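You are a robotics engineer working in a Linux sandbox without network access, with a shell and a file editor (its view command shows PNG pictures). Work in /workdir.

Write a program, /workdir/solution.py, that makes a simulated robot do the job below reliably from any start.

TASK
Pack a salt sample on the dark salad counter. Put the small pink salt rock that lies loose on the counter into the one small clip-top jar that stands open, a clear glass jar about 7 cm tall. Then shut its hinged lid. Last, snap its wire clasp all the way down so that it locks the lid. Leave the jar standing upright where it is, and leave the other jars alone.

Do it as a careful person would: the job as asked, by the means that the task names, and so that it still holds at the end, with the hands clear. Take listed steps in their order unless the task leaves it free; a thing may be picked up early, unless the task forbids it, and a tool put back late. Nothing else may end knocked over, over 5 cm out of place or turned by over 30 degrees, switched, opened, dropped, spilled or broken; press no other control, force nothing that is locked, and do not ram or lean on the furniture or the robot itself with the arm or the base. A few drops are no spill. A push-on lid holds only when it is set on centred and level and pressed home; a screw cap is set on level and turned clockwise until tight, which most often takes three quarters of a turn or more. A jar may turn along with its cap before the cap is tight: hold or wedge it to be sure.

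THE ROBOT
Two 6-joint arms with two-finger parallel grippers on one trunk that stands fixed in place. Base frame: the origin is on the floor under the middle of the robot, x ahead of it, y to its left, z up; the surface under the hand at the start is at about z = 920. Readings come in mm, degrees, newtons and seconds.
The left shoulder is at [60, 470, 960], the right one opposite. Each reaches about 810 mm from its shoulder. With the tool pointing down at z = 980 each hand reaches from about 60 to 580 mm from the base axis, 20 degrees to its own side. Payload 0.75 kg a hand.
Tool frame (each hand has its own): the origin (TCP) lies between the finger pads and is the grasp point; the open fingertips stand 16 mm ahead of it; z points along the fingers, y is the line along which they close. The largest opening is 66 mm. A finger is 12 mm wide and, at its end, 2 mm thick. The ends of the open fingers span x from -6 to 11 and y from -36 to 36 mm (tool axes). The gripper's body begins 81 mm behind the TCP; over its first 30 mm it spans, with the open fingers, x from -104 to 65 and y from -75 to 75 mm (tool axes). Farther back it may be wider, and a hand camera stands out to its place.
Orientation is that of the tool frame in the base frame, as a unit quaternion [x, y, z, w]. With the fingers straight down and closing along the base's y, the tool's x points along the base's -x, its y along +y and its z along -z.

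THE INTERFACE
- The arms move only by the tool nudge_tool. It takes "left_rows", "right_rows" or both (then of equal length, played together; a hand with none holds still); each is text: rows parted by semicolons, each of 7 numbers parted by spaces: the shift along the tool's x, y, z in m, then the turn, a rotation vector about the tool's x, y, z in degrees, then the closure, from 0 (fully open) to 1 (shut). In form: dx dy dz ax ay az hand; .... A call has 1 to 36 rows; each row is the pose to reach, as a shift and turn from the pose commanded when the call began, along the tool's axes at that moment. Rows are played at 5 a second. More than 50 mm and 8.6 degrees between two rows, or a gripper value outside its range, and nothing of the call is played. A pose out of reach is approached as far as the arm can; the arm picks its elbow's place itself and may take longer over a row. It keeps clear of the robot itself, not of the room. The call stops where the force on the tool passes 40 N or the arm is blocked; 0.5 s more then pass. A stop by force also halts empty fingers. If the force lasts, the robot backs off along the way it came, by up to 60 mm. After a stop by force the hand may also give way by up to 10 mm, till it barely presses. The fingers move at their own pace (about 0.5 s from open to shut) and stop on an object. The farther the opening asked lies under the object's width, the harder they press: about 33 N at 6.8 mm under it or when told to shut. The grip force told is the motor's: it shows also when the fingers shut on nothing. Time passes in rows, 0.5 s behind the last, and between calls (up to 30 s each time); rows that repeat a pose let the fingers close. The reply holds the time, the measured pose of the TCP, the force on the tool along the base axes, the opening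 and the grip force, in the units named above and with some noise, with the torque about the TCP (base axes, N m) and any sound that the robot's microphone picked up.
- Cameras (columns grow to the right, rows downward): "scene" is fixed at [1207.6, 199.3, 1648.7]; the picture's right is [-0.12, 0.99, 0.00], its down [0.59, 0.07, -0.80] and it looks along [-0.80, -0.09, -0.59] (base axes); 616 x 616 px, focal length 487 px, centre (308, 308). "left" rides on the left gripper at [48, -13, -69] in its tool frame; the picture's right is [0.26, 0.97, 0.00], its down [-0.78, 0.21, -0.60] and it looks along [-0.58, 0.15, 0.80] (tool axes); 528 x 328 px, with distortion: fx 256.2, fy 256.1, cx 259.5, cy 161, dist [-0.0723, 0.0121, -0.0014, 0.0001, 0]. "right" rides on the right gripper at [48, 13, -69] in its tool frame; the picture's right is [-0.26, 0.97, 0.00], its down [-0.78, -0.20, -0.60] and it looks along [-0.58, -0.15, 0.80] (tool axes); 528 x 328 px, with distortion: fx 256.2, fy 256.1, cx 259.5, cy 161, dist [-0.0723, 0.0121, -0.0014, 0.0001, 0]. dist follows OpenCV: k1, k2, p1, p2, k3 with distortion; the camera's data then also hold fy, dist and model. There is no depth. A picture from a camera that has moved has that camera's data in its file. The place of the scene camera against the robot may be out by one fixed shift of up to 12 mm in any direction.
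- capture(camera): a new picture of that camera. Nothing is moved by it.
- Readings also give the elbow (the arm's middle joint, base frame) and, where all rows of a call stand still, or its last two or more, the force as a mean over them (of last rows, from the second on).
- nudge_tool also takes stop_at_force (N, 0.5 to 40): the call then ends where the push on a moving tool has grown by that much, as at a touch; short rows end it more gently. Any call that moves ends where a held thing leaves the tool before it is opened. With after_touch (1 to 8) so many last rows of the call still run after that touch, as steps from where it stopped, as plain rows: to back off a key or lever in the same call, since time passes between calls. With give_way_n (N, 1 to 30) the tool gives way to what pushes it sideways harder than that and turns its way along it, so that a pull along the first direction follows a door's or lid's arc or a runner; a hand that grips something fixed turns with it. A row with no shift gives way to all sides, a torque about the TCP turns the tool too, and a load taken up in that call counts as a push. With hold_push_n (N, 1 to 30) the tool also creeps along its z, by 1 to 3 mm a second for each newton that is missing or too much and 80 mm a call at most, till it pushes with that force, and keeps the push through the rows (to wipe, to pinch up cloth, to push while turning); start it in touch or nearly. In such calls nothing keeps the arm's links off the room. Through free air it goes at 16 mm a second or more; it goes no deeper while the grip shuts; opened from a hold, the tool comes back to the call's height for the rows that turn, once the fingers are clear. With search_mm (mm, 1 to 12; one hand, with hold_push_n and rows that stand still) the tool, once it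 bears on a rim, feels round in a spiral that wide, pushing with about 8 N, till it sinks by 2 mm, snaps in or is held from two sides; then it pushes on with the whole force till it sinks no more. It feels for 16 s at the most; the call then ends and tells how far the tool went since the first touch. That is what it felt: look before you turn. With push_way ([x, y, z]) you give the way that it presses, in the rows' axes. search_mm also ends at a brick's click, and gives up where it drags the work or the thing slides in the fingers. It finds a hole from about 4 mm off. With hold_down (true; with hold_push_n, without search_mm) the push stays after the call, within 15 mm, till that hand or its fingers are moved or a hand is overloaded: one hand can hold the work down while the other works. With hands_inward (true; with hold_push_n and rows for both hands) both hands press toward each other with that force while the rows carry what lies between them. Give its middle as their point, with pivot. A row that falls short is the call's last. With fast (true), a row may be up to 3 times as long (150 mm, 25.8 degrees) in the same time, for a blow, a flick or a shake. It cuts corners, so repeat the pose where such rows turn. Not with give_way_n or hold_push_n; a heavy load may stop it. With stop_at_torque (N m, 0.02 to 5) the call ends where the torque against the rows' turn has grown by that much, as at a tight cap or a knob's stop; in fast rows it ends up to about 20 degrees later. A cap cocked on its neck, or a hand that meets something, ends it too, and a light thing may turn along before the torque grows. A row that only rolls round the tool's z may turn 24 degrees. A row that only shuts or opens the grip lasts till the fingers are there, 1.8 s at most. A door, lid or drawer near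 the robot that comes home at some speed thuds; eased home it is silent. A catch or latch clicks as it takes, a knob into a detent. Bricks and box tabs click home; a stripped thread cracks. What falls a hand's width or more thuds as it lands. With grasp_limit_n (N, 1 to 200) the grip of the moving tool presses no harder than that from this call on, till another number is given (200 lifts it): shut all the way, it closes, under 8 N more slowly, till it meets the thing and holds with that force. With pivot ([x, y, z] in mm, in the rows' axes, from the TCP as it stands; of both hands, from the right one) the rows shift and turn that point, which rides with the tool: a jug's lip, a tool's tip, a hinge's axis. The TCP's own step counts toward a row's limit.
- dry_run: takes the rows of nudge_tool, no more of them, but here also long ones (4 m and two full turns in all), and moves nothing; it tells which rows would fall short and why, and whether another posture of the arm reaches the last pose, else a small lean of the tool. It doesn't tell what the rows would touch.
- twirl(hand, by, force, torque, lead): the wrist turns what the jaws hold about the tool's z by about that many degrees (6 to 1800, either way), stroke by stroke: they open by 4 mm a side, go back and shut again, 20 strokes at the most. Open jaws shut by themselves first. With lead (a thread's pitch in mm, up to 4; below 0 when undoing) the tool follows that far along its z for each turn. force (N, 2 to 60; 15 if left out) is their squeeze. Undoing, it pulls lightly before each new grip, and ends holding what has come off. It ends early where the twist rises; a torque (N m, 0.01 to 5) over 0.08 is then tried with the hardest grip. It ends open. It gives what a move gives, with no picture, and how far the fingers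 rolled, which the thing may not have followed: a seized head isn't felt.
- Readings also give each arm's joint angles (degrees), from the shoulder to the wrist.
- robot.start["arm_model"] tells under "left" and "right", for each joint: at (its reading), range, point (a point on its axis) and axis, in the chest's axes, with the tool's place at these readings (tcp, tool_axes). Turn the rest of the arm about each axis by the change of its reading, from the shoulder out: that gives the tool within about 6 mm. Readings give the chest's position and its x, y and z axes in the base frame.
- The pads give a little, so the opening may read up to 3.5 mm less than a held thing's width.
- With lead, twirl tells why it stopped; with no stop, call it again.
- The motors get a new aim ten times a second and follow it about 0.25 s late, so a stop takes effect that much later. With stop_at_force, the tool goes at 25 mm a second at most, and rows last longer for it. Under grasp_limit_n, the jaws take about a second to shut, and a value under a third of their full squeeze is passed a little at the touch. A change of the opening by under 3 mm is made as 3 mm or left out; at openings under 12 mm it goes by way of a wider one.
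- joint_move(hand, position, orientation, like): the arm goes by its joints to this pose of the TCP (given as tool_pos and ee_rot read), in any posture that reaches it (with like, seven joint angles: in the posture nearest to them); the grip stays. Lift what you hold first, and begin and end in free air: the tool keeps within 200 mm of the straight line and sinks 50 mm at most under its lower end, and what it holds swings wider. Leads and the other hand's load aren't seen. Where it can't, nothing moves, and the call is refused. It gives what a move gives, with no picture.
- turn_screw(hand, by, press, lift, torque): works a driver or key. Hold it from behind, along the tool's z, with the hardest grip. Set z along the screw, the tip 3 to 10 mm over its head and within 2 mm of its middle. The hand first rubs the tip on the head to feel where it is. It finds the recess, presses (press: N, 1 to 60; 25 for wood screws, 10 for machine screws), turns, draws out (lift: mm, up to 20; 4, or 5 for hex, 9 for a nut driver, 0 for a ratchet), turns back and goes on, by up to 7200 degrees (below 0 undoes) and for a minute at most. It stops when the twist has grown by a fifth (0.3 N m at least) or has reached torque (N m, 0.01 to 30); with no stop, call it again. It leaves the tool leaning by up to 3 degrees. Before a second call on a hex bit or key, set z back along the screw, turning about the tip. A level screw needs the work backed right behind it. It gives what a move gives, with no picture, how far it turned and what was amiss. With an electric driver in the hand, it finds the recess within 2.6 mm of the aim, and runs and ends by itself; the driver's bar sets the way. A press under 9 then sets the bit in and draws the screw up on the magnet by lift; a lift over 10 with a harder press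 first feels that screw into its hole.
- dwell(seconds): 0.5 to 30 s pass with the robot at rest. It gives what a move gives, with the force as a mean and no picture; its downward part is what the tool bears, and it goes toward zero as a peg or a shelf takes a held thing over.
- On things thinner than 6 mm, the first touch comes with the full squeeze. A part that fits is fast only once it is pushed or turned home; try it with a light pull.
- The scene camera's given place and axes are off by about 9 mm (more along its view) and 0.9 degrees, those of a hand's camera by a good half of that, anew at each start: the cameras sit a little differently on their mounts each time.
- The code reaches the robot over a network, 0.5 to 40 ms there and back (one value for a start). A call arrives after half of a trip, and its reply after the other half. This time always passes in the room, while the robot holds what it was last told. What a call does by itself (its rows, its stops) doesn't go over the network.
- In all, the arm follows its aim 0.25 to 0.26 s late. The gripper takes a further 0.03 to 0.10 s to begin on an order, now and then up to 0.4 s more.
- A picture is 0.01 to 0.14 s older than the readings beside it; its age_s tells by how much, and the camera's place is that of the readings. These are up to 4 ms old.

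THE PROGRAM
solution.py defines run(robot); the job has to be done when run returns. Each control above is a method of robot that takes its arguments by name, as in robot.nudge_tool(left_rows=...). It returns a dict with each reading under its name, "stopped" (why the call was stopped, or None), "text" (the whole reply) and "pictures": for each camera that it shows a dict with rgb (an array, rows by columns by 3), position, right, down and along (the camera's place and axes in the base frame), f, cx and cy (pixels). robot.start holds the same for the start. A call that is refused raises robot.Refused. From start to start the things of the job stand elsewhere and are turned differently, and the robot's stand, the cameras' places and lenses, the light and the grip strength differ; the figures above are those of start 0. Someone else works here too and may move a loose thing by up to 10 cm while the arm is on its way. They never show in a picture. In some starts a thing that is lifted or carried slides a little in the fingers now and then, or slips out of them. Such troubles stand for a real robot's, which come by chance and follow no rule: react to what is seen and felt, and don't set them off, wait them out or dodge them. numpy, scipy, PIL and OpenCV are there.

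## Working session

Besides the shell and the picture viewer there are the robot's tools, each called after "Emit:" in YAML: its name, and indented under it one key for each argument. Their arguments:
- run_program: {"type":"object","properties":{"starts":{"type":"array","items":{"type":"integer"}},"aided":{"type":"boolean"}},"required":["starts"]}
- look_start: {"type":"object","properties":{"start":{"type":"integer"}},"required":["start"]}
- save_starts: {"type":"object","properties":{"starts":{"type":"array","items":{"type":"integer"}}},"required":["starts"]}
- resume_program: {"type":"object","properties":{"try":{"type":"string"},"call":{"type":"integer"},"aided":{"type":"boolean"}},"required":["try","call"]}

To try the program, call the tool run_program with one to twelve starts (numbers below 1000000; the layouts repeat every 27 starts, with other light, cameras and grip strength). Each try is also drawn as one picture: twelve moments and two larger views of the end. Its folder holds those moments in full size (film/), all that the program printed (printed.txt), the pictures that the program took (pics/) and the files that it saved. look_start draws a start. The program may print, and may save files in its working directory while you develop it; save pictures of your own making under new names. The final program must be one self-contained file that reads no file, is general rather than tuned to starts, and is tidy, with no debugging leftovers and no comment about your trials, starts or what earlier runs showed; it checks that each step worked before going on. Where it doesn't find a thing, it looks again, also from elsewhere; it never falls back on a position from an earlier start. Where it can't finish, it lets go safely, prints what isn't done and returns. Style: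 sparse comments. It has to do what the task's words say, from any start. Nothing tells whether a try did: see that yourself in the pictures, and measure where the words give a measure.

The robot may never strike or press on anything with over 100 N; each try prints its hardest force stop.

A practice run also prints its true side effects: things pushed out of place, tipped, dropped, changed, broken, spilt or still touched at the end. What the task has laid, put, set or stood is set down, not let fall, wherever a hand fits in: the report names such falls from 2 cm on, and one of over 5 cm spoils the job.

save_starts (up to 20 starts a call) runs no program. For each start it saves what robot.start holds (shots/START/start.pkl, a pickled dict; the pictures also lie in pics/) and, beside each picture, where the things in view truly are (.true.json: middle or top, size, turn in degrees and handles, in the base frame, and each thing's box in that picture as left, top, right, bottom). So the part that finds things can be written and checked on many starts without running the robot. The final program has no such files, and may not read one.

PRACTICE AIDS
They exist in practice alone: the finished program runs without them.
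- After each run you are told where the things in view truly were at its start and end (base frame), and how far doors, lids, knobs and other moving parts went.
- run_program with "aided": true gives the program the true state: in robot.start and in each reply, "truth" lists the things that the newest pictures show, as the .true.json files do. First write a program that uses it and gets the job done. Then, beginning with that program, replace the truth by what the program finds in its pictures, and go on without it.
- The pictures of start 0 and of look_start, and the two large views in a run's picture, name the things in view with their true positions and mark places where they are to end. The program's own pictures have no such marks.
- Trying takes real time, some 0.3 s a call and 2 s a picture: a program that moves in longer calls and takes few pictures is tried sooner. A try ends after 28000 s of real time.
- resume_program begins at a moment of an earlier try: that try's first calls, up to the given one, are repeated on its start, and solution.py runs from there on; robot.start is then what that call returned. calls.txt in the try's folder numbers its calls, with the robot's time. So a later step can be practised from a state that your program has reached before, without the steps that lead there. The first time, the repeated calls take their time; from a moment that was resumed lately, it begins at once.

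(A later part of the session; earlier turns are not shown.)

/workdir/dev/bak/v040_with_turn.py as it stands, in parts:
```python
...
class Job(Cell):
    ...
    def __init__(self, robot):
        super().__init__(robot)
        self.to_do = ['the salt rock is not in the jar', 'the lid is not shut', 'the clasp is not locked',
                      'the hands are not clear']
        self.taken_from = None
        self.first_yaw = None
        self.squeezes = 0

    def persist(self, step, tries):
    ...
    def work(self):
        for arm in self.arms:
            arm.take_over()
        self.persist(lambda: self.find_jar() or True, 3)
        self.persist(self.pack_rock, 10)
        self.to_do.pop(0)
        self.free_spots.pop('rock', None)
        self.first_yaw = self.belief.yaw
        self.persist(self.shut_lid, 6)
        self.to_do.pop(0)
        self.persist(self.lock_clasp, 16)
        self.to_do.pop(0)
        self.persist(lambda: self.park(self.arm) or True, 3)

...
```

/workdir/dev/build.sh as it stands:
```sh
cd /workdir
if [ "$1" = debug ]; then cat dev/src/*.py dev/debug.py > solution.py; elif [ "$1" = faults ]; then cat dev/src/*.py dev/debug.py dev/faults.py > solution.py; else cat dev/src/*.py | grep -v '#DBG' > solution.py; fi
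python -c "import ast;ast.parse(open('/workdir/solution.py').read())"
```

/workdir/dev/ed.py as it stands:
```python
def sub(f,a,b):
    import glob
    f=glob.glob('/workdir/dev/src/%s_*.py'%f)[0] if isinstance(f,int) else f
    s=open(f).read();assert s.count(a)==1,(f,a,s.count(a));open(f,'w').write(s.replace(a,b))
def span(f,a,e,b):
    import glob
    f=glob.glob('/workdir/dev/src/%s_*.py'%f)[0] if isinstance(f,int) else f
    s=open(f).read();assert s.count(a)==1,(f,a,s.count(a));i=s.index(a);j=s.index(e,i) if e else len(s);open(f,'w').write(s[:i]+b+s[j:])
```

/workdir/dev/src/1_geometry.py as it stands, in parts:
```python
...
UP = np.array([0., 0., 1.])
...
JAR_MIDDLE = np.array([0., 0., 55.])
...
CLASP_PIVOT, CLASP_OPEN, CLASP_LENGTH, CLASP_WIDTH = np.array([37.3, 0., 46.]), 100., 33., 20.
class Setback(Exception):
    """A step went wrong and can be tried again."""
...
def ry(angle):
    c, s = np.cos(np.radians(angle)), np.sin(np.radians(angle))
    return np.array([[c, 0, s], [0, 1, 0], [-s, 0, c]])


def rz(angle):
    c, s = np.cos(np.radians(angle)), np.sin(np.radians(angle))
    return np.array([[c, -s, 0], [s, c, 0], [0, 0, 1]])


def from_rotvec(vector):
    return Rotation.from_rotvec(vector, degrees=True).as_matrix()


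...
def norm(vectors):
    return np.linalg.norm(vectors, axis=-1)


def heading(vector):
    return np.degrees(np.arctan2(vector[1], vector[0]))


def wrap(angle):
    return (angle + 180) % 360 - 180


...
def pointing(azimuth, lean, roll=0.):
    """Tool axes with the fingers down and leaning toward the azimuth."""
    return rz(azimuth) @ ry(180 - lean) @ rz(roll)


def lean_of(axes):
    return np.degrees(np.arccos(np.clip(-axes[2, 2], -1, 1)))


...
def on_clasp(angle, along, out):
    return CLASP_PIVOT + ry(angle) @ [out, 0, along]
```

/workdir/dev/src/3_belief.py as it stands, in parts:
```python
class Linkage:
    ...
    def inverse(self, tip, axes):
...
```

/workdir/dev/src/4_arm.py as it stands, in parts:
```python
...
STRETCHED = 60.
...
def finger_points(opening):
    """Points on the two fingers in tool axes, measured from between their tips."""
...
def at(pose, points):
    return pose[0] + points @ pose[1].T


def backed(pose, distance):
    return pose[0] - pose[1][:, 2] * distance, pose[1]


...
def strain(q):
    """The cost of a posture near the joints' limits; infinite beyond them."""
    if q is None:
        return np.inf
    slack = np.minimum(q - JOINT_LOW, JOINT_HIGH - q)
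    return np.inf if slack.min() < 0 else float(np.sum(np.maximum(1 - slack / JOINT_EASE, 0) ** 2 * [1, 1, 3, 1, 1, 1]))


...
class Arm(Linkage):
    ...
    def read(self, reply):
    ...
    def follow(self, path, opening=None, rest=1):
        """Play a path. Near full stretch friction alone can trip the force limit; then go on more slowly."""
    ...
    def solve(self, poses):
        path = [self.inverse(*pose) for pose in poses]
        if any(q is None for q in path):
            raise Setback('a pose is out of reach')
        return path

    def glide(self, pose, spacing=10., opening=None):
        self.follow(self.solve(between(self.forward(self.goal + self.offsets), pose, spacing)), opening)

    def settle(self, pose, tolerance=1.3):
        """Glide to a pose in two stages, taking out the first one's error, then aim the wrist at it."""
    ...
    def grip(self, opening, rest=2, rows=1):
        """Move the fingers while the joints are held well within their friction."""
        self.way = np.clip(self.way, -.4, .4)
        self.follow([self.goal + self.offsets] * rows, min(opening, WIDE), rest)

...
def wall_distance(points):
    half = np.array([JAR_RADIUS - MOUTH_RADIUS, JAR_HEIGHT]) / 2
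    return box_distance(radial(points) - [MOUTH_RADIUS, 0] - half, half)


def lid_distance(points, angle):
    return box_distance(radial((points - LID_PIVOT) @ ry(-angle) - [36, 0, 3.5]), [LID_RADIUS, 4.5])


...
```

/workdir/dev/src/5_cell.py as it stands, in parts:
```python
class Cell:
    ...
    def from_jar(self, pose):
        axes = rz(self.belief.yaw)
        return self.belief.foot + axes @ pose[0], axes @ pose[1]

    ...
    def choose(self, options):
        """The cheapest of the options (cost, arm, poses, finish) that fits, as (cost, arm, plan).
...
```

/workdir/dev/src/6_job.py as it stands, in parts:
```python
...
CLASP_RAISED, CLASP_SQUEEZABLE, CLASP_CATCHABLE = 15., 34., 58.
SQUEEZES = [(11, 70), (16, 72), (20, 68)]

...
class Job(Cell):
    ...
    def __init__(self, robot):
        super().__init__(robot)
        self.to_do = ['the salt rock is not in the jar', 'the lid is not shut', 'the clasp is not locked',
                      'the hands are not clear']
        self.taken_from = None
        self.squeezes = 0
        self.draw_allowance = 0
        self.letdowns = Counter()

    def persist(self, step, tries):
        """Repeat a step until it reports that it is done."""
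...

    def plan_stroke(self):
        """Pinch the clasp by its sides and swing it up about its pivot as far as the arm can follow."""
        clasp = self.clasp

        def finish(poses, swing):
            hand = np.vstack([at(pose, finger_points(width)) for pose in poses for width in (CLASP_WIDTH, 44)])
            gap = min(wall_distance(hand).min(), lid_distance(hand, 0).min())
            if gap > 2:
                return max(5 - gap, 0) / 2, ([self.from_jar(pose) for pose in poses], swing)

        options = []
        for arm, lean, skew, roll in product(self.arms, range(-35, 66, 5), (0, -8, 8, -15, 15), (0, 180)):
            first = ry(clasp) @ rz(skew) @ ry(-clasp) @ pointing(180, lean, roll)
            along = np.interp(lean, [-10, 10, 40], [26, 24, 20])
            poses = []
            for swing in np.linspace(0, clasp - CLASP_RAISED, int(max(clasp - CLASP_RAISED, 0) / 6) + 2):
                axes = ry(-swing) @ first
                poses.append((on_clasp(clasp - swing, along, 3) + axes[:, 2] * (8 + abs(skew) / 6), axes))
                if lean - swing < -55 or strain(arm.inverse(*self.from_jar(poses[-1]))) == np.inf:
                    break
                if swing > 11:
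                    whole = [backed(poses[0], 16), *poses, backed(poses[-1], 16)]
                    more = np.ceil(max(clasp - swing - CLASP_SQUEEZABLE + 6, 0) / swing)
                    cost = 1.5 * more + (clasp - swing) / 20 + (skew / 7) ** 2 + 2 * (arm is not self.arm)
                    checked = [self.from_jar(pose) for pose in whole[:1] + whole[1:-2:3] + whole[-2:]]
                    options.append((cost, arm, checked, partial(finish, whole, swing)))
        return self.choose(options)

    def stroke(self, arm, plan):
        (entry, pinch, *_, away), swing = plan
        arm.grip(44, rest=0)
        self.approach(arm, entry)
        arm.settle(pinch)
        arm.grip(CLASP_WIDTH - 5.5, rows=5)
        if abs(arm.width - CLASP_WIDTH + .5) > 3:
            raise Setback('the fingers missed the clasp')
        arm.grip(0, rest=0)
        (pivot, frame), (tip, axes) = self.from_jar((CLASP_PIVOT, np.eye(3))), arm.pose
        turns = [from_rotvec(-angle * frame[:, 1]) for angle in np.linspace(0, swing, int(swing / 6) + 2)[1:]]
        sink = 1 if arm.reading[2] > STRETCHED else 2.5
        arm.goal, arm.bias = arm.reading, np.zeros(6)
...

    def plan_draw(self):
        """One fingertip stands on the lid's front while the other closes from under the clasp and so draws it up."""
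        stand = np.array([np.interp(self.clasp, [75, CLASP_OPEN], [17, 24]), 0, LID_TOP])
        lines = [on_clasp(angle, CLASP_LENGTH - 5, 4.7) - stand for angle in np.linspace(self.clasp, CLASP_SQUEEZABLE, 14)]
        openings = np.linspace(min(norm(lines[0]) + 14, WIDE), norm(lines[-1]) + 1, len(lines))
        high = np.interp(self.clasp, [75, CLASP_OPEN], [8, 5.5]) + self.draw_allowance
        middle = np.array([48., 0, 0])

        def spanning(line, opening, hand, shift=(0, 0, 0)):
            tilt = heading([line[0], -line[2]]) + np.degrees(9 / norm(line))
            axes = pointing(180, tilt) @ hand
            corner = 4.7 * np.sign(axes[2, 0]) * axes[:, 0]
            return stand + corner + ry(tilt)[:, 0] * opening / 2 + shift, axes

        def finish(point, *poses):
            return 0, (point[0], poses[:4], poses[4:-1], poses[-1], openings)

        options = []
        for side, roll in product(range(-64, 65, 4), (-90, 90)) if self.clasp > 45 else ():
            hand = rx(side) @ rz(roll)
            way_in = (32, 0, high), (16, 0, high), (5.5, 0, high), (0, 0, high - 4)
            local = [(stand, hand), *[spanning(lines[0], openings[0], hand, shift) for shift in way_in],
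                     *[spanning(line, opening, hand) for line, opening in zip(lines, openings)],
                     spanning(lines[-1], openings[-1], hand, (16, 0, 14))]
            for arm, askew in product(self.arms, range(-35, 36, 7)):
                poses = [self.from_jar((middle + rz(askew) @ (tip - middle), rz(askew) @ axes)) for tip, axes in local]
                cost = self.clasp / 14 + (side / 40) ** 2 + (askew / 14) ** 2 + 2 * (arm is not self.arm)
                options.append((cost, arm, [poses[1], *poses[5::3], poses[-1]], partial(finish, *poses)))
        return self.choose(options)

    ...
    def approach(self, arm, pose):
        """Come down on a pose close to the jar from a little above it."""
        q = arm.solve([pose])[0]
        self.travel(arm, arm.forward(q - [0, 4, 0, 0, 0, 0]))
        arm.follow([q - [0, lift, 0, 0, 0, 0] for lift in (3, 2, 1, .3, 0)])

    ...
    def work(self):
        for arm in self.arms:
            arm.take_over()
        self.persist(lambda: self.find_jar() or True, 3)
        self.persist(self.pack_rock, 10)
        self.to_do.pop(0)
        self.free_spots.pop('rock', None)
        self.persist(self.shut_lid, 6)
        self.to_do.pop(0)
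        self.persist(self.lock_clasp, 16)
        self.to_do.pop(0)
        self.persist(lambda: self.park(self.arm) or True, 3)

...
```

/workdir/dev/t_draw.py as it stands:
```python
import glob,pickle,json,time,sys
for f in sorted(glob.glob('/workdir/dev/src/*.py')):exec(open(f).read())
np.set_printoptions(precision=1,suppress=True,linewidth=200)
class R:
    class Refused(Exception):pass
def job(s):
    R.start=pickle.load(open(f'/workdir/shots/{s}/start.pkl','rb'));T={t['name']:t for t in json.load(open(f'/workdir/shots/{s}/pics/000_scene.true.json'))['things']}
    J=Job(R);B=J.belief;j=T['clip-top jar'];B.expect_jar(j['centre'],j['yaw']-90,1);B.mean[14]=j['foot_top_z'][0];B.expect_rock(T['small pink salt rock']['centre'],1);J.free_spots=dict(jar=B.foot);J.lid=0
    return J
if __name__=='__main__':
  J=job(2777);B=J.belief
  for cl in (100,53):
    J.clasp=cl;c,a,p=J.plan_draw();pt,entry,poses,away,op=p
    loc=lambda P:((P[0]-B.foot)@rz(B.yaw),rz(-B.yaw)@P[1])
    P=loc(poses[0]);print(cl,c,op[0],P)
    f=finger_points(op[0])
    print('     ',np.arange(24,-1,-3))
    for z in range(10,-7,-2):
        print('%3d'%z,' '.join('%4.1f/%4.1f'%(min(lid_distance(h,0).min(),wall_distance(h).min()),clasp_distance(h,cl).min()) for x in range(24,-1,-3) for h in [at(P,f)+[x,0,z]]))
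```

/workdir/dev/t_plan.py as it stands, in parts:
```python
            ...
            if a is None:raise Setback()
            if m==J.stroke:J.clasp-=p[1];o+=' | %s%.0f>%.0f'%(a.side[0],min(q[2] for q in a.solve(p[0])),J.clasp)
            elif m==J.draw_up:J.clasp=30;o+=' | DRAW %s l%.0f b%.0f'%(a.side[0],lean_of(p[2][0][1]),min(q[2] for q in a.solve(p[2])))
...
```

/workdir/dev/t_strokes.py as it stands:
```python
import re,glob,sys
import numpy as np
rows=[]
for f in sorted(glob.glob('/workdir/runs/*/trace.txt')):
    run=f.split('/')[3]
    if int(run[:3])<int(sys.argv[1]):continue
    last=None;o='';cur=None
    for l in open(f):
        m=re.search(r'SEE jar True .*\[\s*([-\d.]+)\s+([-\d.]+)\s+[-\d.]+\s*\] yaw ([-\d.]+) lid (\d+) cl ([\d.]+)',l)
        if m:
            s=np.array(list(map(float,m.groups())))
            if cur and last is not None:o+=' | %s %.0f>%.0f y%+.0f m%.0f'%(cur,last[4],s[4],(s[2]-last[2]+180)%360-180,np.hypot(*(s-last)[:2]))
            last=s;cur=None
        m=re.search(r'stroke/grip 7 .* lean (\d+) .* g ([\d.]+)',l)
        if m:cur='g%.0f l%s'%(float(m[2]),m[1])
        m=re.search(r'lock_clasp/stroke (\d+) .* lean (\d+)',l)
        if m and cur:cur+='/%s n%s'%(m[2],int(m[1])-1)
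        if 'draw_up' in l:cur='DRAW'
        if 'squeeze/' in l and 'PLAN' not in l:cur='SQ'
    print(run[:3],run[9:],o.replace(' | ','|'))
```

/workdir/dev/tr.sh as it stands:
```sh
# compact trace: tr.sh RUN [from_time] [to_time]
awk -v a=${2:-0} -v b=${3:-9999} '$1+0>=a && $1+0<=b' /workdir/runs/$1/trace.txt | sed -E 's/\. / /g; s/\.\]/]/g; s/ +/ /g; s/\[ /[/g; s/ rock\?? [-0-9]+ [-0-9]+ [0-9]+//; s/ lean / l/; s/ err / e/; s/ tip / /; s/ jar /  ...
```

Emit:
run_program:
  starts: [189,178,145,108,12,39,2777]

```text
start 189: the program ran to its end; ended at 305 s after 154 calls; force stops 0; side effects: none; picture: runs/053_start189/film.png
truly, at the start (base frame, mm): small pink salt rock middle [546.0, 46.0, 944.0], turned 100.0 degrees; clip-top jar middle [560.0, 240.0, 966.0], turned 88.0 degrees; clip-top jar lid middle [500.0, 243.0, 1031.0], turned to 125.0 degrees (shut 0.0, open 125.0); clip-top jar clasp middle [618.0, 238.0, 968.0], turned to 100.0 degrees (shut 0.0, open 100.0); iced tea dispenser tap middle [443.0, -421.0, 1045.0], turned to 0.0 degrees (shut 0.0, open 90.0); iced tea dispenser clasp middle [515.0, -421.0, 1265.0], turned to 0.0 degrees (shut 0.0, open 100.0); iced tea dispenser middle [563.0, -421.0, 1125.0], turned -90.0 degrees; iced tea dispenser lid middle [591.0, -421.0, 1277.0], turned to -0.0 degrees (shut 0.0, open 125.0); wooden block middle [591.0, -421.0, 955.0], turned -90.0 degrees
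truly, at the end (base frame, mm): small pink salt rock middle [573.0, 239.0, 949.0], turned 105.0 degrees; clip-top jar middle [584.0, 237.0, 966.0], turned 69.0 degrees; clip-top jar lid middle [584.0, 237.0, 1009.0], turned to -0.0 degrees (shut 0.0, open 125.0); clip-top jar clasp middle [639.0, 216.0, 979.0], turned to 69.1 degrees (shut 0.0, open 100.0); iced tea dispenser clasp middle [515.0, -421.0, 1265.0], turned to 0.0 degrees (shut 0.0, open 100.0); iced tea dispenser tap middle [443.0, -421.0, 1045.0], turned to 0.0 degrees (shut 0.0, open 90.0); iced tea dispenser lid middle [591.0, -421.0, 1277.0], turned to -0.0 degrees (shut 0.0, open 125.0); iced tea dispenser middle [563.0, -421.0, 1125.0], turned -90.0 degrees; wooden block middle [591.0, -421.0, 955.0], turned -90.0 degrees
truly, parts that move: clip-top jar lid turns from 0 (shut) to 125 (open) degrees: 125 at the start, -0 to 125 on the way, -0 at the end; clip-top jar clasp turns from 0 (shut) to 100 (open) degrees: 100 at the start, 69 to 100 on the way, 69.1 at the end; iced tea dispenser tap turns from 0 (shut) to 90 (open) degrees: 0 at the start, 0 to 0 on the way, 0 at the end; iced tea dispenser clasp turns from 0 (shut) to 100 (open) degrees: 0 at the start, 0 to 0 on the way, 0 at the end; iced tea dispenser lid turns from 0 (shut) to 125 (open) degrees: -0 at the start, -0 to -0 on the way, -0 at the end
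Not finished, neither hand can work the clasp where the jar stands: the clasp is not locked.

start 178: the program ran to its end; ended at 245 s after 131 calls; force stops 0; side effects: none; picture: runs/053_start178/film.png
truly, at the start (base frame, mm): small pink salt rock middle [383.0, 254.0, 938.0], turned 5.0 degrees; clip-top jar middle [408.0, 91.0, 960.0], turned -6.0 degrees; clip-top jar lid middle [413.0, 152.0, 1025.0], turned to 125.0 degrees (shut 0.0, open 125.0); clip-top jar clasp middle [402.0, 34.0, 962.0], turned to 100.0 degrees (shut 0.0, open 100.0); clump of cucumber slices middle [450.0, -351.0, 1025.0], turned -30.0 degrees; big cork lid middle [475.0, -308.0, 1133.0], turned 96.0 degrees; clump of cucumber slices middle [433.0, -335.0, 987.0], turned -57.0 degrees; clump of cucumber slices middle [500.0, -351.0, 1025.0], turned 30.0 degrees; clump of cucumber slices middle [478.0, -358.0, 987.0], turned 3.0 degrees; clump of cucumber slices middle [430.0, -285.0, 987.0], turned -117.0 degrees; big pickle jar middle [475.0, -308.0, 1024.0], turned 96.0 degrees; clump of cucumber slices middle [425.0, -313.0, 949.0], turned -84.0 degrees; clump of cucumber slices middle [525.0, -308.0, 1025.0], turned 90.0 degrees; clump of cucumber slices middle [519.0, -330.0, 987.0], turned 63.0 degrees; clump of cucumber slices middle [504.0, -348.0, 949.0], turned 36.0 degrees; clump of cucumber slices middle [500.0, -264.0, 1025.0], turned 150.0 degrees
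truly, at the end (base frame, mm): small pink salt rock middle [417.0, 81.0, 943.0], turned 0.0 degrees; clip-top jar middle [408.0, 88.0, 960.0], turned 7.0 degrees; clip-top jar lid middle [408.0, 88.0, 1002.0], turned to -0.0 degrees (shut 0.0, open 125.0); clip-top jar clasp middle [413.0, 47.0, 991.0], turned to 0.0 degrees (shut 0.0, open 100.0); big cork lid middle [475.0, -308.0, 1133.0], turned 96.0 degrees; clump of cucumber slices middle [450.0, -351.0, 1025.0], turned -30.0 degrees; clump of cucumber slices middle [425.0, -308.0, 1025.0], turned -90.0 degrees; clump of cucumber slices middle [433.0, -335.0, 987.0], turned -57.0 degrees; clump of cucumber slices middle [500.0, -351.0, 1025.0], turned 30.0 degrees; clump of cucumber slices middle [430.0, -285.0, 987.0], turned -117.0 degrees; clump of cucumber slices middle [478.0, -358.0, 987.0], turned 3.0 degrees; big pickle jar middle [475.0, -308.0, 1024.0], turned 96.0 degrees; clump of cucumber slices middle [425.0, -313.0, 949.0], turned -84.0 degrees; clump of cucumber slices middle [455.0, -354.0, 949.0], turned -24.0 degrees; clump of cucumber slices middle [525.0, -308.0, 1025.0], turned 90.0 degrees; clump of cucumber slices middle [500.0, -264.0, 1025.0], turned 150.0 degrees
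truly, parts that move: clip-top jar lid turns from 0 (shut) to 125 (open) degrees: 125 at the start, -0 to 125 on the way, -0 at the end; clip-top jar clasp turns from 0 (shut) to 100 (open) degrees: 100 at the start, -0 to 100 on the way, 0 at the end

start 145: the program ran to its end; ended at 278 s after 138 calls; force stops 0; side effects: none; picture: runs/053_start145/film.png
truly, at the start (base frame, mm): small pink salt rock middle [532.0, 62.0, 939.0], turned 115.0 degrees; clip-top jar middle [473.0, -132.0, 961.0], turned 170.0 degrees; clip-top jar lid middle [463.0, -192.0, 1026.0], turned to 125.0 degrees (shut 0.0, open 125.0); clip-top jar clasp middle [483.0, -75.0, 963.0], turned to 100.0 degrees (shut 0.0, open 100.0)
truly, at the end (base frame, mm): small pink salt rock middle [469.0, -135.0, 944.0], turned 157.0 degrees; clip-top jar middle [483.0, -132.0, 961.0], turned 161.0 degrees; clip-top jar lid middle [483.0, -132.0, 1004.0], turned to -0.0 degrees (shut 0.0, open 125.0); clip-top jar clasp middle [496.0, -93.0, 992.0], turned to 0.0 degrees (shut 0.0, open 100.0); clump of cucumber slices middle [543.0, -597.0, 1026.0], turned -100.0 degrees; big cork lid middle [593.0, -606.0, 1134.0], turned 86.0 degrees; clump of cucumber slices middle [576.0, -559.0, 1026.0], turned -160.0 degrees; clump of cucumber slices middle [553.0, -576.0, 988.0], turned -127.0 degrees; clump of cucumber slices middle [543.0, -602.0, 950.0], turned -94.0 degrees; clump of cucumber slices middle [599.0, -556.0, 988.0], turned 173.0 degrees; clump of cucumber slices middle [571.0, -561.0, 950.0], turned -154.0 degrees; clump of cucumber slices middle [625.0, -568.0, 1026.0], turned 140.0 degrees; big pickle jar middle [593.0, -606.0, 1025.0], turned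 86.0 degrees; clump of cucumber slices middle [609.0, -653.0, 1026.0], turned 20.0 degrees; clump of cucumber slices middle [642.0, -615.0, 1026.0], turned 80.0 degrees
truly, parts that move: clip-top jar lid turns from 0 (shut) to 125 (open) degrees: 125 at the start, -0 to 125 on the way, -0 at the end; clip-top jar clasp turns from 0 (shut) to 100 (open) degrees: 100 at the start, -0 to 100 on the way, 0 at the end

start 108: the program ran to its end; ended at 180 s after 102 calls; force stops 0; side effects: none; picture: runs/053_start108/film.png
truly, at the start (base frame, mm): small pink salt rock middle [496.0, 96.0, 940.0], turned 100.0 degrees; clip-top jar middle [510.0, 290.0, 961.0], turned 88.0 degrees; clip-top jar lid middle [450.0, 293.0, 1026.0], turned to 125.0 degrees (shut 0.0, open 125.0); clip-top jar clasp middle [568.0, 288.0, 963.0], turned to 100.0 degrees (shut 0.0, open 100.0); iced tea dispenser middle [513.0, -371.0, 1120.0], turned -90.0 degrees; iced tea dispenser lid middle [541.0, -371.0, 1272.0], turned to -0.0 degrees (shut 0.0, open 125.0); wooden block middle [541.0, -371.0, 950.0], turned -90.0 degrees
truly, at the end (base frame, mm): small pink salt rock middle [497.0, 279.0, 945.0], turned 162.0 degrees; clip-top jar middle [509.0, 289.0, 961.0], turned 88.0 degrees; clip-top jar lid middle [509.0, 289.0, 1004.0], turned to -0.0 degrees (shut 0.0, open 125.0); clip-top jar clasp middle [551.0, 287.0, 992.0], turned to 0.0 degrees (shut 0.0, open 100.0); iced tea dispenser clasp middle [465.0, -371.0, 1260.0], turned to 0.0 degrees (shut 0.0, open 100.0); iced tea dispenser tap middle [393.0, -371.0, 1041.0], turned to 0.0 degrees (shut 0.0, open 90.0); iced tea dispenser lid middle [541.0, -371.0, 1272.0], turned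 to -0.0 degrees (shut 0.0, open 125.0); iced tea dispenser middle [513.0, -371.0, 1120.0], turned -90.0 degrees; wooden block middle [541.0, -371.0, 950.0], turned -90.0 degrees; clump of cucumber slices middle [517.0, 719.0, 1026.0], turned -36.0 degrees; big cork lid middle [546.0, 759.0, 1134.0], turned -90.0 degrees; clump of cucumber slices middle [497.0, 764.0, 1026.0], turned -96.0 degrees; clump of cucumber slices middle [502.0, 736.0, 988.0], turned -63.0 degrees
truly, parts that move: clip-top jar lid turns from 0 (shut) to 125 (open) degrees: 125 at the start, -0 to 125 on the way, -0 at the end; clip-top jar clasp turns from 0 (shut) to 100 (open) degrees: 100 at the start, -0 to 100 on the way, 0 at the end; iced tea dispenser lid turns from 0 (shut) to 125 (open) degrees: -0 at the start, -0 to -0 on the way, -0 at the end; iced tea dispenser tap turns from 0 (shut) to 90 (open) degrees: 0 at the start, 0 to 0 on the way, 0 at the end; iced tea dispenser clasp turns from 0 (shut) to 100 (open) degrees: 0 at the start, 0 to 0 on the way, 0 at the end

start 12: the program ran to its end; ended at 283 s after 135 calls; force stops 0; side effects: none; picture: runs/053_start12/film.png
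truly, at the start (base frame, mm): small pink salt rock middle [657.0, 47.0, 944.0], turned 108.0 degrees; clip-top jar middle [530.0, -222.0, 965.0], turned 47.0 degrees; clip-top jar lid middle [485.0, -181.0, 1030.0], turned to 125.0 degrees (shut 0.0, open 125.0); clip-top jar clasp middle [572.0, -261.0, 967.0], turned to 100.0 degrees (shut 0.0, open 100.0); iced tea dispenser middle [676.0, 609.0, 1124.0], turned 96.0 degrees; wooden block middle [648.0, 606.0, 954.0], turned 96.0 degrees
truly, at the end (base frame, mm): small pink salt rock middle [517.0, -225.0, 949.0], turned 98.0 degrees; clip-top jar middle [531.0, -219.0, 965.0], turned 51.0 degrees; clip-top jar lid middle [531.0, -219.0, 1008.0], turned to -0.0 degrees (shut 0.0, open 125.0); clip-top jar clasp middle [564.0, -245.0, 996.0], turned to 0.0 degrees (shut 0.0, open 100.0); clump of cucumber slices middle [635.0, -610.0, 1030.0], turned -90.0 degrees
truly, parts that move: clip-top jar lid turns from 0 (shut) to 125 (open) degrees: 125 at the start, -0 to 125 on the way, -0 at the end; clip-top jar clasp turns from 0 (shut) to 100 (open) degrees: 100 at the start, -0 to 100 on the way, 0 at the end

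start 39: the program ran to its end; ended at 232 s after 109 calls; force stops 0; side effects: none; picture: runs/053_start39/film.png
truly, at the start (base frame, mm): small pink salt rock middle [702.0, 102.0, 930.0], turned 108.0 degrees; clip-top jar middle [574.0, -167.0, 951.0], turned 47.0 degrees; clip-top jar lid middle [529.0, -126.0, 1016.0], turned to 125.0 degrees (shut 0.0, open 125.0); clip-top jar clasp middle [617.0, -206.0, 953.0], turned to 100.0 degrees (shut 0.0, open 100.0); iced tea dispenser middle [721.0, 664.0, 1110.0], turned 96.0 degrees
truly, at the end (base frame, mm): small pink salt rock middle [564.0, -160.0, 935.0], turned 76.0 degrees; clip-top jar middle [567.0, -157.0, 951.0], turned 49.0 degrees; clip-top jar lid middle [567.0, -157.0, 994.0], turned to -0.0 degrees (shut 0.0, open 125.0); clip-top jar clasp middle [598.0, -185.0, 982.0], turned to 0.0 degrees (shut 0.0, open 100.0)
truly, parts that move: clip-top jar lid turns from 0 (shut) to 125 (open) degrees: 125 at the start, -0 to 125 on the way, -0 at the end; clip-top jar clasp turns from 0 (shut) to 100 (open) degrees: 100 at the start, -0 to 100 on the way, 0 at the end

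start 2777: the program ran to its end; ended at 196 s after 91 calls; force stops 0; side effects: none; picture: runs/053_start2777/film.png
truly, at the start (base frame, mm): small pink salt rock middle [532.0, 30.0, 931.0], turned -125.0 degrees; clip-top jar middle [482.0, -106.0, 952.0], turned 133.0 degrees; clip-top jar lid middle [438.0, -148.0, 1017.0], turned to 125.0 degrees (shut 0.0, open 125.0); clip-top jar clasp middle [524.0, -66.0, 954.0], turned to 100.0 degrees (shut 0.0, open 100.0); iced tea dispenser lid middle [716.0, 408.0, 1263.0], turned to -0.0 degrees (shut 0.0, open 125.0); iced tea dispenser middle [744.0, 410.0, 1111.0], turned 94.0 degrees
truly, at the end (base frame, mm): small pink salt rock middle [474.0, -108.0, 934.0], turned 160.0 degrees; clip-top jar middle [479.0, -108.0, 952.0], turned 135.0 degrees; clip-top jar lid middle [479.0, -108.0, 995.0], turned to -0.0 degrees (shut 0.0, open 125.0); clip-top jar clasp middle [509.0, -78.0, 983.0], turned to 0.0 degrees (shut 0.0, open 100.0); clump of cucumber slices middle [641.0, -526.0, 1017.0], turned -92.0 degrees; big cork lid middle [691.0, -528.0, 1125.0], turned 94.0 degrees; iced tea dispenser lid middle [716.0, 408.0, 1263.0], turned to -0.0 degrees (shut 0.0, open 125.0)
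truly, parts that move: clip-top jar lid turns from 0 (shut) to 125 (open) degrees: 125 at the start, -0 to 125 on the way, -0 at the end; clip-top jar clasp turns from 0 (shut) to 100 (open) degrees: 100 at the start, -0 to 100 on the way, 0 at the end; iced tea dispenser lid turns from 0 (shut) to 125 (open) degrees: -0 at the start, -0 to -0 on the way, -0 at the end
```

```bash
cd /workdir; python dev/t_strokes.py 53 | cut -c1-400; sh dev/tr.sh 053_start189 | awk '/plan_stroke/{f=1} f' | grep -v -E 'look/|withdraw' | cut -c1-110 | head -44
```

```text
053 108 |g24 l0/24 n4 99>78 y+0 m0|g27 l0/29 n5 78>49 y-0 m0|g26 l5/28 n4 49>28 y-1 m1|SQ 28>1 y+3 m2
053 12 |g32 l9/25 n5 100>74 y+1 m2|g32 l8/25 n4 74>61 y+3 m1|DRAW 61>21 y-0 m0|SQ 21>1 y+0 m0
053 145 |g22 l9/29 n4 99>79 y-1 m7|g22 l15/33 n3 79>70 y-2 m3|g21 l12/33 n4 70>63 y-6 m2|DRAW 64>27 y-1 m0|SQ 25>0 y+0 m2
053 178 |g21 l8/30 n5 100>80 y+10 m1|g19 l10/28 n3 80>72 y+0 m1|g16 l10/32 n4 72>70 y+1 m3|DRAW 70>24 y-0 m1|SQ 24>0 y+0 m0
053 189 |DRAW 99>97 y-3 m0|g30 l19/28 n2 97>93 y-7 m7|DRAW 93>92 y-3 m1|DRAW 92>80 y-5 m1|g20 l20/33 n2 80>76 y+0 m3|g20 l20/32 n2 76>73 y-0 m7|g22 l20/33 n2 73>66 y-1 m7
053 2777 |DRAW 100>26 y+2 m4|SQ 26>1 y+1 m1
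053 39 |DRAW 100>46 y+2 m11|SQ 46>0 y-2 m2
 76.3 PLAN choose_clasp_move/plan_stroke 19.9 left 0.3s
 76.3 PLAN choose_clasp_move/plan_draw 17.5 left 0.0s
 79.6 l draw_up/grip 1 e[-2 0 1] [21 68 107] l30 F [-4 1 1] w 65.8 g 0.0 
 84.6 l approach/travel 22 e[0 0 3] [71 11 105] l72 F [-17 -1 -1] w 65.8 g 0.1 
 86.4 l draw_up/approach 6 e[0 1 4] [75 12 66] l72 F [-10 0 3] w 65.8 g 0.1 
 87.5 l settle/glide 3 e[0 0 -1] [68 7 61] l72 F [37 0 -1] w 65.8 g 0.0 
 88.7 l settle/glide 3 e[0 0 -2] [61 4 60] l72 F [35 0 -1] w 65.8 g 0.0 
 89.6 l draw_up/settle 2 e[-2 -1 0] [59 3 63] l73 F [35 -1 -3] w 65.8 g 0.0 
 90.5 l draw_up/settle 2 e[0 -1 4] [61 3 66] l73 F [16 0 -2] w 65.8 g 0.1 
 92.3 l lock_clasp/draw_up 6 e[3 2 1] [49 -1 59] l72 F [32 0 -2] w 65.8 g 0.2 
 93.6 l lock_clasp/draw_up 4 e[3 1 7] [50 -2 58] l73 F [-18 2 5] w 66.0 g 0.9 
 97.0 l lock_clasp/draw_up 14 e[2 1 9] [45 -4 76] l65 F [13 0 0] w 37.4 g 0.3 
 98.8 l lock_clasp/draw_up 4 e[2 1 4] [45 -5 77] l64 F [-1 0 -6] w 43.4 g 0.0 
100.6 l draw_up/glide 6 e[1 1 3] [58 2 90] l64 F [-27 0 -4] w 43.4 g 0.0 
107.8 SEE True 0.55 [0.1 -0.6 -0.6 0 -0.1 -3.2] 0.6 [555.6 242.3 932.1] yaw -5.1 lid 0 cl 97.1 
107.8 PLAN choose_clasp_move/plan_stroke 20.2 left 0.3s
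107.8 PLAN choose_clasp_move/plan_draw 18.5 left 0.0s
111.4 l stroke/grip 1 e[-1 1 1] [14 72 108] l30 F [-18 2 -8] w 44.0 g 0.1 
116.6 l approach/travel 23 e[0 0 -1] [59 2 86] l21 F [7 -2 5] w 44.0 g 0.1 
118.3 l stroke/approach 6 e[0 0 -1] [62 1 44] l18 F [12 -3 8] w 44.0 g 0.0 
119.5 l settle/glide 3 e[0 1 -9] [64 0 28] l17 F [15 -4 7] w 44.0 g 0.0 
120.6 l settle/glide 3 e[-1 0 -5] [64 -3 25] l17 F [-9 3 -2] w 44.0 g 0.1 
121.6 l stroke/settle 2 e[0 -1 -4] [65 -3 26] l18 F [-16 5 -5] w 44.0 g 0.1 
123.5 l stroke/grip 7 e[1 0 -2] [66 -2 28] l19 F [18 -6 4] w 19.7 g 29.6 
124.2 l stroke/grip 1 e[1 0 -2] [66 -2 28] l19 F [17 -6 3] w 19.7 g 29.2 
125.4 l lock_clasp/stroke 3 e[1 -1 9] [70 -3 41] l28 F [27 -9 8] w 19.7 g 29.4 
126.5 l stroke/grip 3 e[1 1 6] [70 -1 38] l27 F [5 -1 0] w 43.7 g 0.1 
127.9 l stroke/glide 4 e[0 1 -2] [62 2 48] l26 F [19 -6 -1] w 43.7 g 0.1 
135.9 SEE True 0.56 [6.8 1.2 -0.5 0.1 0.1 -7.6] 1.7 [562.4 243.8 932.1] yaw -12.4 lid 0 cl 92.9 
135.9 PLAN choose_clasp_move/plan_stroke inf None 0.1s
135.9 PLAN choose_clasp_move/plan_draw 19.5 left 0.0s
138.8 l draw_up/grip 1 e[-2 0 0] [1 70 107] l30 F [-7 0 -1] w 65.6 g 0.1 
143.8 l approach/travel 22 e[-1 0 3] [69 14 108] l72 F [-7 0 2] w 65.6 g 0.1 
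145.5 l draw_up/approach 6 e[1 1 1] [74 16 66] l72 F [-33 1 -2] w 65.6 g 0.1 
146.7 l settle/glide 3 e[0 1 -2] [66 10 62] l72 F [37 0 -1] w 65.6 g 0.1 
147.8 l settle/glide 3 e[1 1 -1] [60 7 64] l72 F [35 0 -2] w 65.6 g 0.0 
149.6 l lock_clasp/draw_up 6 e[1 1 1] [48 -3 61] l72 F [33 -1 -2] w 65.8 g 0.1 
150.9 l lock_clasp/draw_up 4 e[2 0 7] [48 -3 59] l73 F [-6 1 7] w 66.0 g 0.9 
154.8 l lock_clasp/draw_up 14 e[1 0 9] [43 -6 77] l67 F [26 -1 4] w 38.2 g 1.3 
156.2 l lock_clasp/draw_up 4 e[0 0 4] [43 -6 77] l66 F [-4 1 -6] w 44.2 g 0.2 
157.9 l draw_up/glide 6 e[0 0 2] [56 3 89] l66 F [-28 1 -3] w 44.2 g 0.0 
165.1 SEE True 0.58 [0.5 0.2 -0.5 0 0 -3.3] 0.7 [563.1 244.4 932 ] yaw -15.6 lid 0 cl 91.5 
165.1 PLAN choose_clasp_move/plan_stroke inf None 0.1s
165.1 PLAN choose_clasp_move/plan_draw 19.3 left 0.0s
```

```bash
cd /workdir && cat > /tmp/t.py <<'E'
exec(open('/workdir/dev/t_draw.py').read().split("if __name__")[0])
for s in (189,38,39,2777,145):
    J=job(s);B=J.belief;J.clasp=100;c,a,p=J.plan_draw();pt,entry,poses,away,op=p
    loc=lambda P:((P[0]-B.foot)@rz(B.yaw),rz(-B.yaw)@P[1])
    print(s,'cost %.1f'%c,'z',loc(poses[0])[1][:,2].round(2)*100)
    for k in (0,3,6,9,13):
        P=loc(poses[k]);t=sorted([P[0]+P[1][:,1]*op[k]/2*g for g in (1,-1)],key=lambda v:v[0]);print('  ',k,'%.0f'%op[k],*t,'lean %.0f'%lean_of(P[1]))
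E
python /tmp/t.py; ls runs/053_start189/film; grep -n -E ' (7[5-9]|8[0-1])\.[0-9] s' runs/053_start189/calls.txt | cut -c1-100
```

```text
189 cost 19.4 z [ -3. -95. -30.]
   0 66 [ 30.9 -12.1  84.1] [62.6  4.8 28.6] lean 72
   3 59 [ 30.7 -12.2  84.4] [63.3  5.2 37.8] lean 70
   6 53 [ 30.5 -12.3  84.7] [62.5  4.8 46.3] lean 67
   9 46 [ 30.4 -12.4  84.9] [60.4  3.6 53.6] lean 66
   13 37 [ 30.2 -12.4  85. ] [55.7  1.1 61.4] lean 64
38 cost 15.3 z [-37.  88. -30.]
   0 66 [27.7  5.1 84.1] [63.3  0.8 28.6] lean 72
   3 59 [27.5  5.2 84.4] [64.2  0.7 37.8] lean 70
   6 53 [27.3  5.2 84.7] [63.3  0.8 46.3] lean 67
   9 46 [27.1  5.2 84.9] [60.9  1.1 53.6] lean 66
   13 37 [27.   5.2 85. ] [55.6  1.7 61.4] lean 64
39 cost 14.5 z [-60.  67. -44.]
   0 66 [26.9  6.4 83.5] [62.5  2.  28. ] lean 64
   3 59 [26.8  6.4 83.7] [63.4  1.9 37.1] lean 60
   6 53 [26.6  6.5 83.9] [62.6  2.  45.5] lean 56
   9 46 [26.5  6.5 84. ] [60.2  2.3 52.8] lean 53
   13 37 [26.4  6.5 84.1] [55.   3.  60.5] lean 51
2777 cost 14.7 z [-52. -76. -39.]
   0 66 [27.3 -5.9 83.8] [62.9 -1.6 28.2] lean 67
   3 59 [27.1 -6.  84. ] [63.8 -1.5 37.4] lean 63
   6 53 [26.9 -6.  84.2] [62.9 -1.6 45.8] lean 60
   9 46 [26.8 -6.  84.4] [60.5 -1.9 53.2] lean 58
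   13 37 [26.6 -6.  84.5] [55.3 -2.5 60.9] lean 56
145 cost 14.2 z [-74. -47. -48.]
   0 66 [25.9 -4.1 83.2] [61.7 -4.1 27.7] lean 61
   3 59 [25.7 -4.1 83.4] [62.6 -4.1 36.8] lean 57
   6 53 [25.6 -4.1 83.5] [61.8 -4.1 45.1] lean 53
   9 46 [25.5 -4.1 83.6] [59.5 -4.1 52.4] lean 49
   13 37 [25.4 -4.1 83.7] [54.2 -4.1 60.1] lean 47
00_0s.png
01_16s.png
02_30s.png
03_56s.png
04_76s.png
05_97s.png
06_118s.png
07_144s.png
08_175s.png
09_217s.png
10_260s.png
11_305s.png
41:41 76.3 s nudge_tool
42:42 76.3 s capture
43:43 79.6 s nudge_tool
```

```bash
cd /workdir && grep -n -i 'turn' dev/bak/v040_with_turn.py | sed -n 1,60p | cut -c1-170 | tail -32
```

```text
240:        return pixels + offsets[best, None] * normal, normal, profile.max(0) * inside
243:        """Fit the parameters of a curve to the picture; returns them and their covariance."""
252:        return x, np.linalg.inv(information)
264:        return maps
268:        return spread(self.lines, 1.5 if self.dist.any() else .8, 3)
275:        return (contrast < .22) & (colour[..., 1] < colour[..., 2] - .15) & (self.clear > 0)
278:        return self.bare[self.index(self.project(points))]
283:        return ring(0, 1, 36)[:, 0] @ pointing(heading(sight), np.degrees(np.arccos(-sight[2]))).T
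287:        return self.is_bare(circle).sum() / max(self.sees(circle).sum(), 24)
292:    return np.vstack([curve, curve * MIRROR])
305:        turn = from_rotvec(x[3:]).T
306:        return placed(curve, place - turn @ (place + x[:3]), turn)
310:    return place + x[:3], from_rotvec(x[3:]) @ axes
314:    """The distinct places and turns (x, y, z, yaw) at which the jar's outline fits best."""
319:        return view.scan(view.broad_lines, layer[use], curve[use] @ rz(yaw).T, spots)
331:    return found
345:            return self.put(curve, x)
360:        return placed(curve, pose[:3] - axes @ JAR_MIDDLE, axes)
362:    def response(self, lid, clasp, parts=range(6), turn=0.):
366:        curve = self.put(curve[use], self.pose + [0, 0, 0, 0, 0, turn])
368:        return response[self.view.sees(curve[:, 0])]
370:    def evidence(self, lid, clasp, parts, turn=0.):
371:        return (self.response(lid, clasp, parts, turn) - PLAIN).sum()
374:        """The jar's place and turn, its lid's angle and its clasp's angle as the picture suggests them."""
375:        turns = np.arange(-swing, swing + 1, 3)
376:        gasket, turn, lid = max((self.evidence(lid, 0, [GASKET], turn), turn, lid)
377:                                for turn, lid in product(turns, np.r_[LID_OPEN, np.arange(30, 119, 4)]))
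379:            turns = [turn]
382:        _, turn, clasp = max((self.evidence(lid, clasp, [HINGE, CLASP], turn), turn, clasp)
383:                             for turn, clasp in product(turns, np.arange(0, CLASP_OPEN + 1, 4)))
384:        return self.guess + [0, 0, 0, turn], lid, clasp
387:        return self.score > .42 and self.share > .65 and self.view.bare_share(self.pose[:3] - 15 * UP, 62) > .35
```

```bash
cd /workdir && awk '/def plan_stroke/{f=1} /def plan_draw/{f=0} f' dev/bak/v040_with_turn.py | cut -c1-175
```

```text
    def plan_stroke(self, clasp, turn):
        """Pinch the clasp by its sides and swing it up about its pivot as far as the arm can follow."""
        def finish(poses, swing):
            hands = [at(pose, finger_points(width)) for pose in poses for width in (CLASP_WIDTH, 44)]
            hand = np.vstack(hands)
            gap = min(wall_distance(hand).min(), lid_distance(hand, 0).min())
            if gap > 2:
                return max(5 - gap, 0) / 2, (poses, swing)

        options = []
        for arm, lean, skew, roll in product(self.arms, range(-10, 66, 5), (0, -8, 8, -15, 15), (0, 180)):
            first = ry(clasp) @ rz(skew) @ ry(-clasp) @ pointing(180, lean, roll)
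            along = np.interp(lean, [10, 40], [24, 20])
            poses = []
            for swing in np.linspace(0, clasp - CLASP_RAISED, int((clasp - CLASP_RAISED) / 6) + 2):
                axes = ry(-swing) @ first
                poses.append((on_clasp(clasp - swing, along, 3) + axes[:, 2] * (8 + abs(skew) / 6), axes))
                if lean - swing < -22 or strain(arm.inverse(*self.from_jar(poses[-1], turn))) == np.inf:
                    break
                if swing > 11:
                    whole = [backed(poses[0], 16), *poses, backed(poses[-1], 16)]
                    more = np.ceil(max(clasp - swing - CLASP_SQUEEZABLE + 6, 0) / swing)
                    cost = 1.5 * more + (clasp - swing) / 20 + (skew / 9) ** 2 + 2 * (arm is not self.arm)
                    checked = [self.from_jar(pose, turn) for pose in whole[:1] + whole[1:-2:3] + whole[-2:]]
                    options.append((cost, arm, checked, partial(finish, whole, swing)))
        return self.choose(options)

    def plan_squeeze(self, clasp, turn, contact=70.):
        """One fingertip stands on the lid while the other closes on the clasp at about the contact height."""
        fingers = finger_points(WIDE - 2)

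        def finish(axes, across, stand):
            for x in np.arange(stand, 20, 1.5):
                point = np.array([x, 0, LID_TOP + 4.7 * abs(axes[2, 0])])
                pose = point + across * (WIDE - 2) / 2, axes
                hand = np.vstack([at(backed(pose, back), fingers) for back in (0, 6, 12)])
                height = LID_TOP + (44 - x) * across[2] / across[0]
                overlap = (on_clasp(clasp, CLASP_LENGTH, 3) - point) @ np.cross(across, [0, 1, 0])
                if clasp_distance(hand, clasp).min() > 5 and height < 75 and overlap > 2 + clasp / 12:
                    return ((height - contact) / 3) ** 2 + max(x - 4, 0) / 5, (point, across, axes)

        options = []
        for arm, tilt, side, roll in product(self.arms, range(10, 37, 3), range(-56, 57, 8), (-90, 90)):
            axes, across = pointing(180, tilt) @ rx(side) @ rz(roll), ry(tilt)[:, 0]
            stand = np.clip(44 - (LID_TOP - contact) / np.tan(np.radians(tilt)), -8, 12)
            poses = [(np.array([stand, 0, LID_TOP]) + across * half, axes) for half in (34, 14)]
            poses = [self.from_jar(pose, turn) for pose in [backed(poses[0], 16), *poses]]
            options.append(((side / 30) ** 2 + 2 * (arm is not self.arm), arm, poses, partial(finish, axes, across, stand)))
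        return self.choose(options)
```

```bash
cd /workdir && PYTHONPATH=dev python - <<'E'
from ed import *
sub(6,'range(-35, 36, 7)','range(-21, 22, 7)')
span(6,'    def plan_stroke(self)','    def plan_draw(self)','''    def plan_stroke(self):
        """Pinch the clasp by its sides and swing it up about its pivot as far as the arm can follow.

        The last resort, where the clasp faces away at the end of the reach, is to swivel the jar a little by it.
        """
        clasp = self.clasp

        def finish(poses, swing, swivel):
            hand = np.vstack([at(pose, finger_points(width)) for pose in poses for width in (CLASP_WIDTH, 44)])
            gap = min(wall_distance(hand).min(), lid_distance(hand, 0).min())
            if gap > 2:
                return max(5 - gap, 0) / 2, ([self.from_jar(pose) for pose in poses], swing, swivel)

        def option(cost, arm, poses, swing, swivel):
            poses = [backed(poses[0], 16), *poses, backed(poses[-1], 16)]
            checked = [self.from_jar(pose) for pose in poses[:1] + poses[1:-2:3] + poses[-2:]]
            return cost + 2 * (arm is not self.arm), arm, checked, partial(finish, poses, swing, swivel)

        options = []
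        for arm, lean, skew, roll in product(self.arms, range(-35, 66, 5), (0, -8, 8, -15, 15), (0, 180)):
            first = ry(clasp) @ rz(skew) @ ry(-clasp) @ pointing(180, lean, roll)
            along = np.interp(lean, [-10, 10, 40], [26, 24, 20])
            poses = []
            for swing in np.linspace(0, clasp - CLASP_RAISED, int(max(clasp - CLASP_RAISED, 0) / 6) + 2):
                axes = ry(-swing) @ first
                poses.append((on_clasp(clasp - swing, along, 3) + axes[:, 2] * (8 + abs(skew) / 6), axes))
                if lean - swing < -55 or strain(arm.inverse(*self.from_jar(poses[-1]))) == np.inf:
                    break
                if swing > 11:
                    more = np.ceil(max(clasp - swing - CLASP_SQUEEZABLE + 6, 0) / swing)
                    options.append(option(1.5 * more + (clasp - swing) / 20 + (skew / 7) ** 2, arm, poses, swing, 0))
            way = np.sign(wrap(self.belief.yaw - heading(self.belief.foot - arm.shoulder)))
            swivel = wrap(self.first_yaw + way * SWIVEL - self.belief.yaw)
            if swivel * way > 8:
                end = [rz(swivel) @ part for part in poses[0]]
                options.append(option(16.5 + (skew / 7) ** 2, arm, [poses[0], end], 0, swivel))
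        return self.choose(options)

    def stroke(self, arm, plan):
        (entry, pinch, *_, away), swing, swivel = plan
        arm.grip(44, rest=0)
        self.approach(arm, entry)
        arm.settle(pinch)
        arm.grip(CLASP_WIDTH - 5.5, rows=5)
        if abs(arm.width - CLASP_WIDTH + .5) > 3:
            raise Setback('the fingers missed the clasp')
        arm.grip(0, rest=0)
        pivot, rotation = self.from_jar((JAR_MIDDLE if swivel else CLASP_PIVOT, [0, -swing, swivel]))
        turns = [from_rotvec(rotation * share) for share in np.linspace(0, 1, int(norm(rotation) / 6) + 2)[1:]]
        (tip, axes), sink = arm.pose, 1 if arm.reading[2] > STRETCHED else 2.5
        arm.goal, arm.bias = arm.reading, np.zeros(6)
        arm.follow(arm.solve([(pivot + turn @ (tip - pivot) - sink * UP, turn @ axes) for turn in turns]))
        self.clasp -= swing
        arm.grip(44)
        arm.glide(away)

''')
sub(6,'''        self.squeezes = 0
''','''        self.first_yaw = None
        self.squeezes = 0
''')
sub(6,'''        self.persist(self.pack_rock, 10)
''','''        self.first_yaw = self.belief.yaw
        self.persist(self.pack_rock, 10)
''')
sub(6,'''SQUEEZES = [''','''SWIVEL = 19.
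SQUEEZES = [''')
s=open('dev/t_plan.py').read().replace("if m==J.stroke:J.clasp-=p[1];","if m==J.stroke:J.clasp-=p[1];B.mean[15]+=p[2];o+=' SWIVEL%.0f'%p[2] if p[2] else '';");open('dev/t_plan.py','w').write(s)
s=open('dev/t_pop.py').read();print(s)
E
python dev/t_plan.py 189 142 178 39 2777 38 23 145 | sed 's/ grasp.*| lid [a-z] [0-9.]* l[0-9]*//'; sh dev/build.sh debug
```

```text
import glob,pickle,json,time,sys,os
os.environ['OMP_NUM_THREADS']=os.environ['OPENBLAS_NUM_THREADS']='1'
for f in sorted(glob.glob('/workdir/dev/src/*.py')):exec(open(f).read())
class R:
    class Refused(Exception):pass
def case(s,dx,dy):
    global o
    R.start=pickle.load(open(f'/workdir/shots/{s}/start.pkl','rb'));T={t['name']:t for t in json.load(open(f'/workdir/shots/{s}/pics/000_scene.true.json'))['things']}
    j=T['clip-top jar'];jc=np.add(j['centre'],[dx,dy,0]);rc=np.add(T['small pink salt rock']['centre'],[dx,dy,0])
    d=lambda p:np.hypot(p[0]-60,470-abs(p[1]))
    if d(jc)>645 or d(rc)>745 or not 340<jc[0]<590 or not 380<rc[0]<710 or abs(jc[1])>480 or abs(rc[1])>520:return
    J=Job(R);B=J.belief;B.expect_jar(jc,j['yaw']-90,1);B.mean[14]=j['foot_top_z'][0];B.expect_rock(rc,1);J.free_spots=dict(jar=B.foot,rock=B.rock)
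    o='%d %d %d jar %d %d rock %d %d: '%(s,dx,dy,d(jc),wrap(B.yaw-heading(jc-J.nearest_arm(jc).shoulder)),d(rc),norm(rc-jc))
    try:
        a=J.arm=J.choose_rock_arm();g=J.plan_grasp(a,B.rock);r=J.plan_release(a,26)
        o+='%s g%.0f rel %s'%(a.side[0],g[0],'%.0f'%r[0] if r[1] else 'relay' if J.plan_release(J.arms[a is J.arms[0]],26)[1] else 'NO_RELEASE')
    except Failure:o+='NO_GRASP'
    del J.free_spots['rock'];c,a,p=J.plan_lid();o+=' | lid %s%.0f'%(a.side[0],c) if a else ' | NO_LID';J.arm=a;J.lid=0;J.first_yaw=B.yaw
    try:
        while 1:
            m,a,p=J.choose_clasp_move();J.arm=a
            if m==J.stroke:J.clasp-=p[1];o+=' | %s%.0f>%.0f'%(a.side[0],min(q[2] for q in a.solve(p[0])),J.clasp)
            elif m==J.draw_up:J.clasp=30;o+=' | DRAW %s l%.0f b%.0f'%(a.side[0],lean_of(p[2][0][1]),min(q[2] for q in a.solve(p[2])))
            else:o+=' | sq %s x%.0f l%.0f'%(a.side[0],p[0][0],lean_of(p[2]));break
    except Setback as f:o+=' NO_CLASP'
    print(o,flush=True);return True
if __name__=='__main__':
    if len(sys.argv)==3:
        C=list(product(range(27),(-100,-50,0,50,100),(-300,-200,-150,-100,-100,-50,-50,0,50,50,100,100,150,200,300)));C=list(dict.fromkeys(C[i] for i in np.random.default_rng(0).permutation(len(C))))[int(sys.argv[1])::2];n=0
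        for c in C:
            n+=bool(case(*c))
            if n>=int(sys.argv[2]):break
    else:
        for l in sys.stdin:case(*map(int,l.split()[:3]))

189 l SWIVEL19 | l42>100 | DRAW l l72 b63 | sq l x4 l43 (0 1 2s)
142 l | DRAW l l58 b48 | sq l x2 l29 (2 1 1s)
178 l | l43>72 | l43>49 | l42>32 | sq l x4 l29 (1 1 4s)
39 l | DRAW r l64 b54 | sq r x4 l35 (1 1 1s)
2777 r | DRAW l l67 b48 | sq l x4 l50 (1 1 1s)
38 l | DRAW r l72 b60 | sq r x4 l35 (3 1 1s)
23 r | DRAW l l63 b55 | sq l x4 l35 (1 1 1s)
145 r | DRAW r l70 b60 | sq r x4 l35 (0 1 1s)
```

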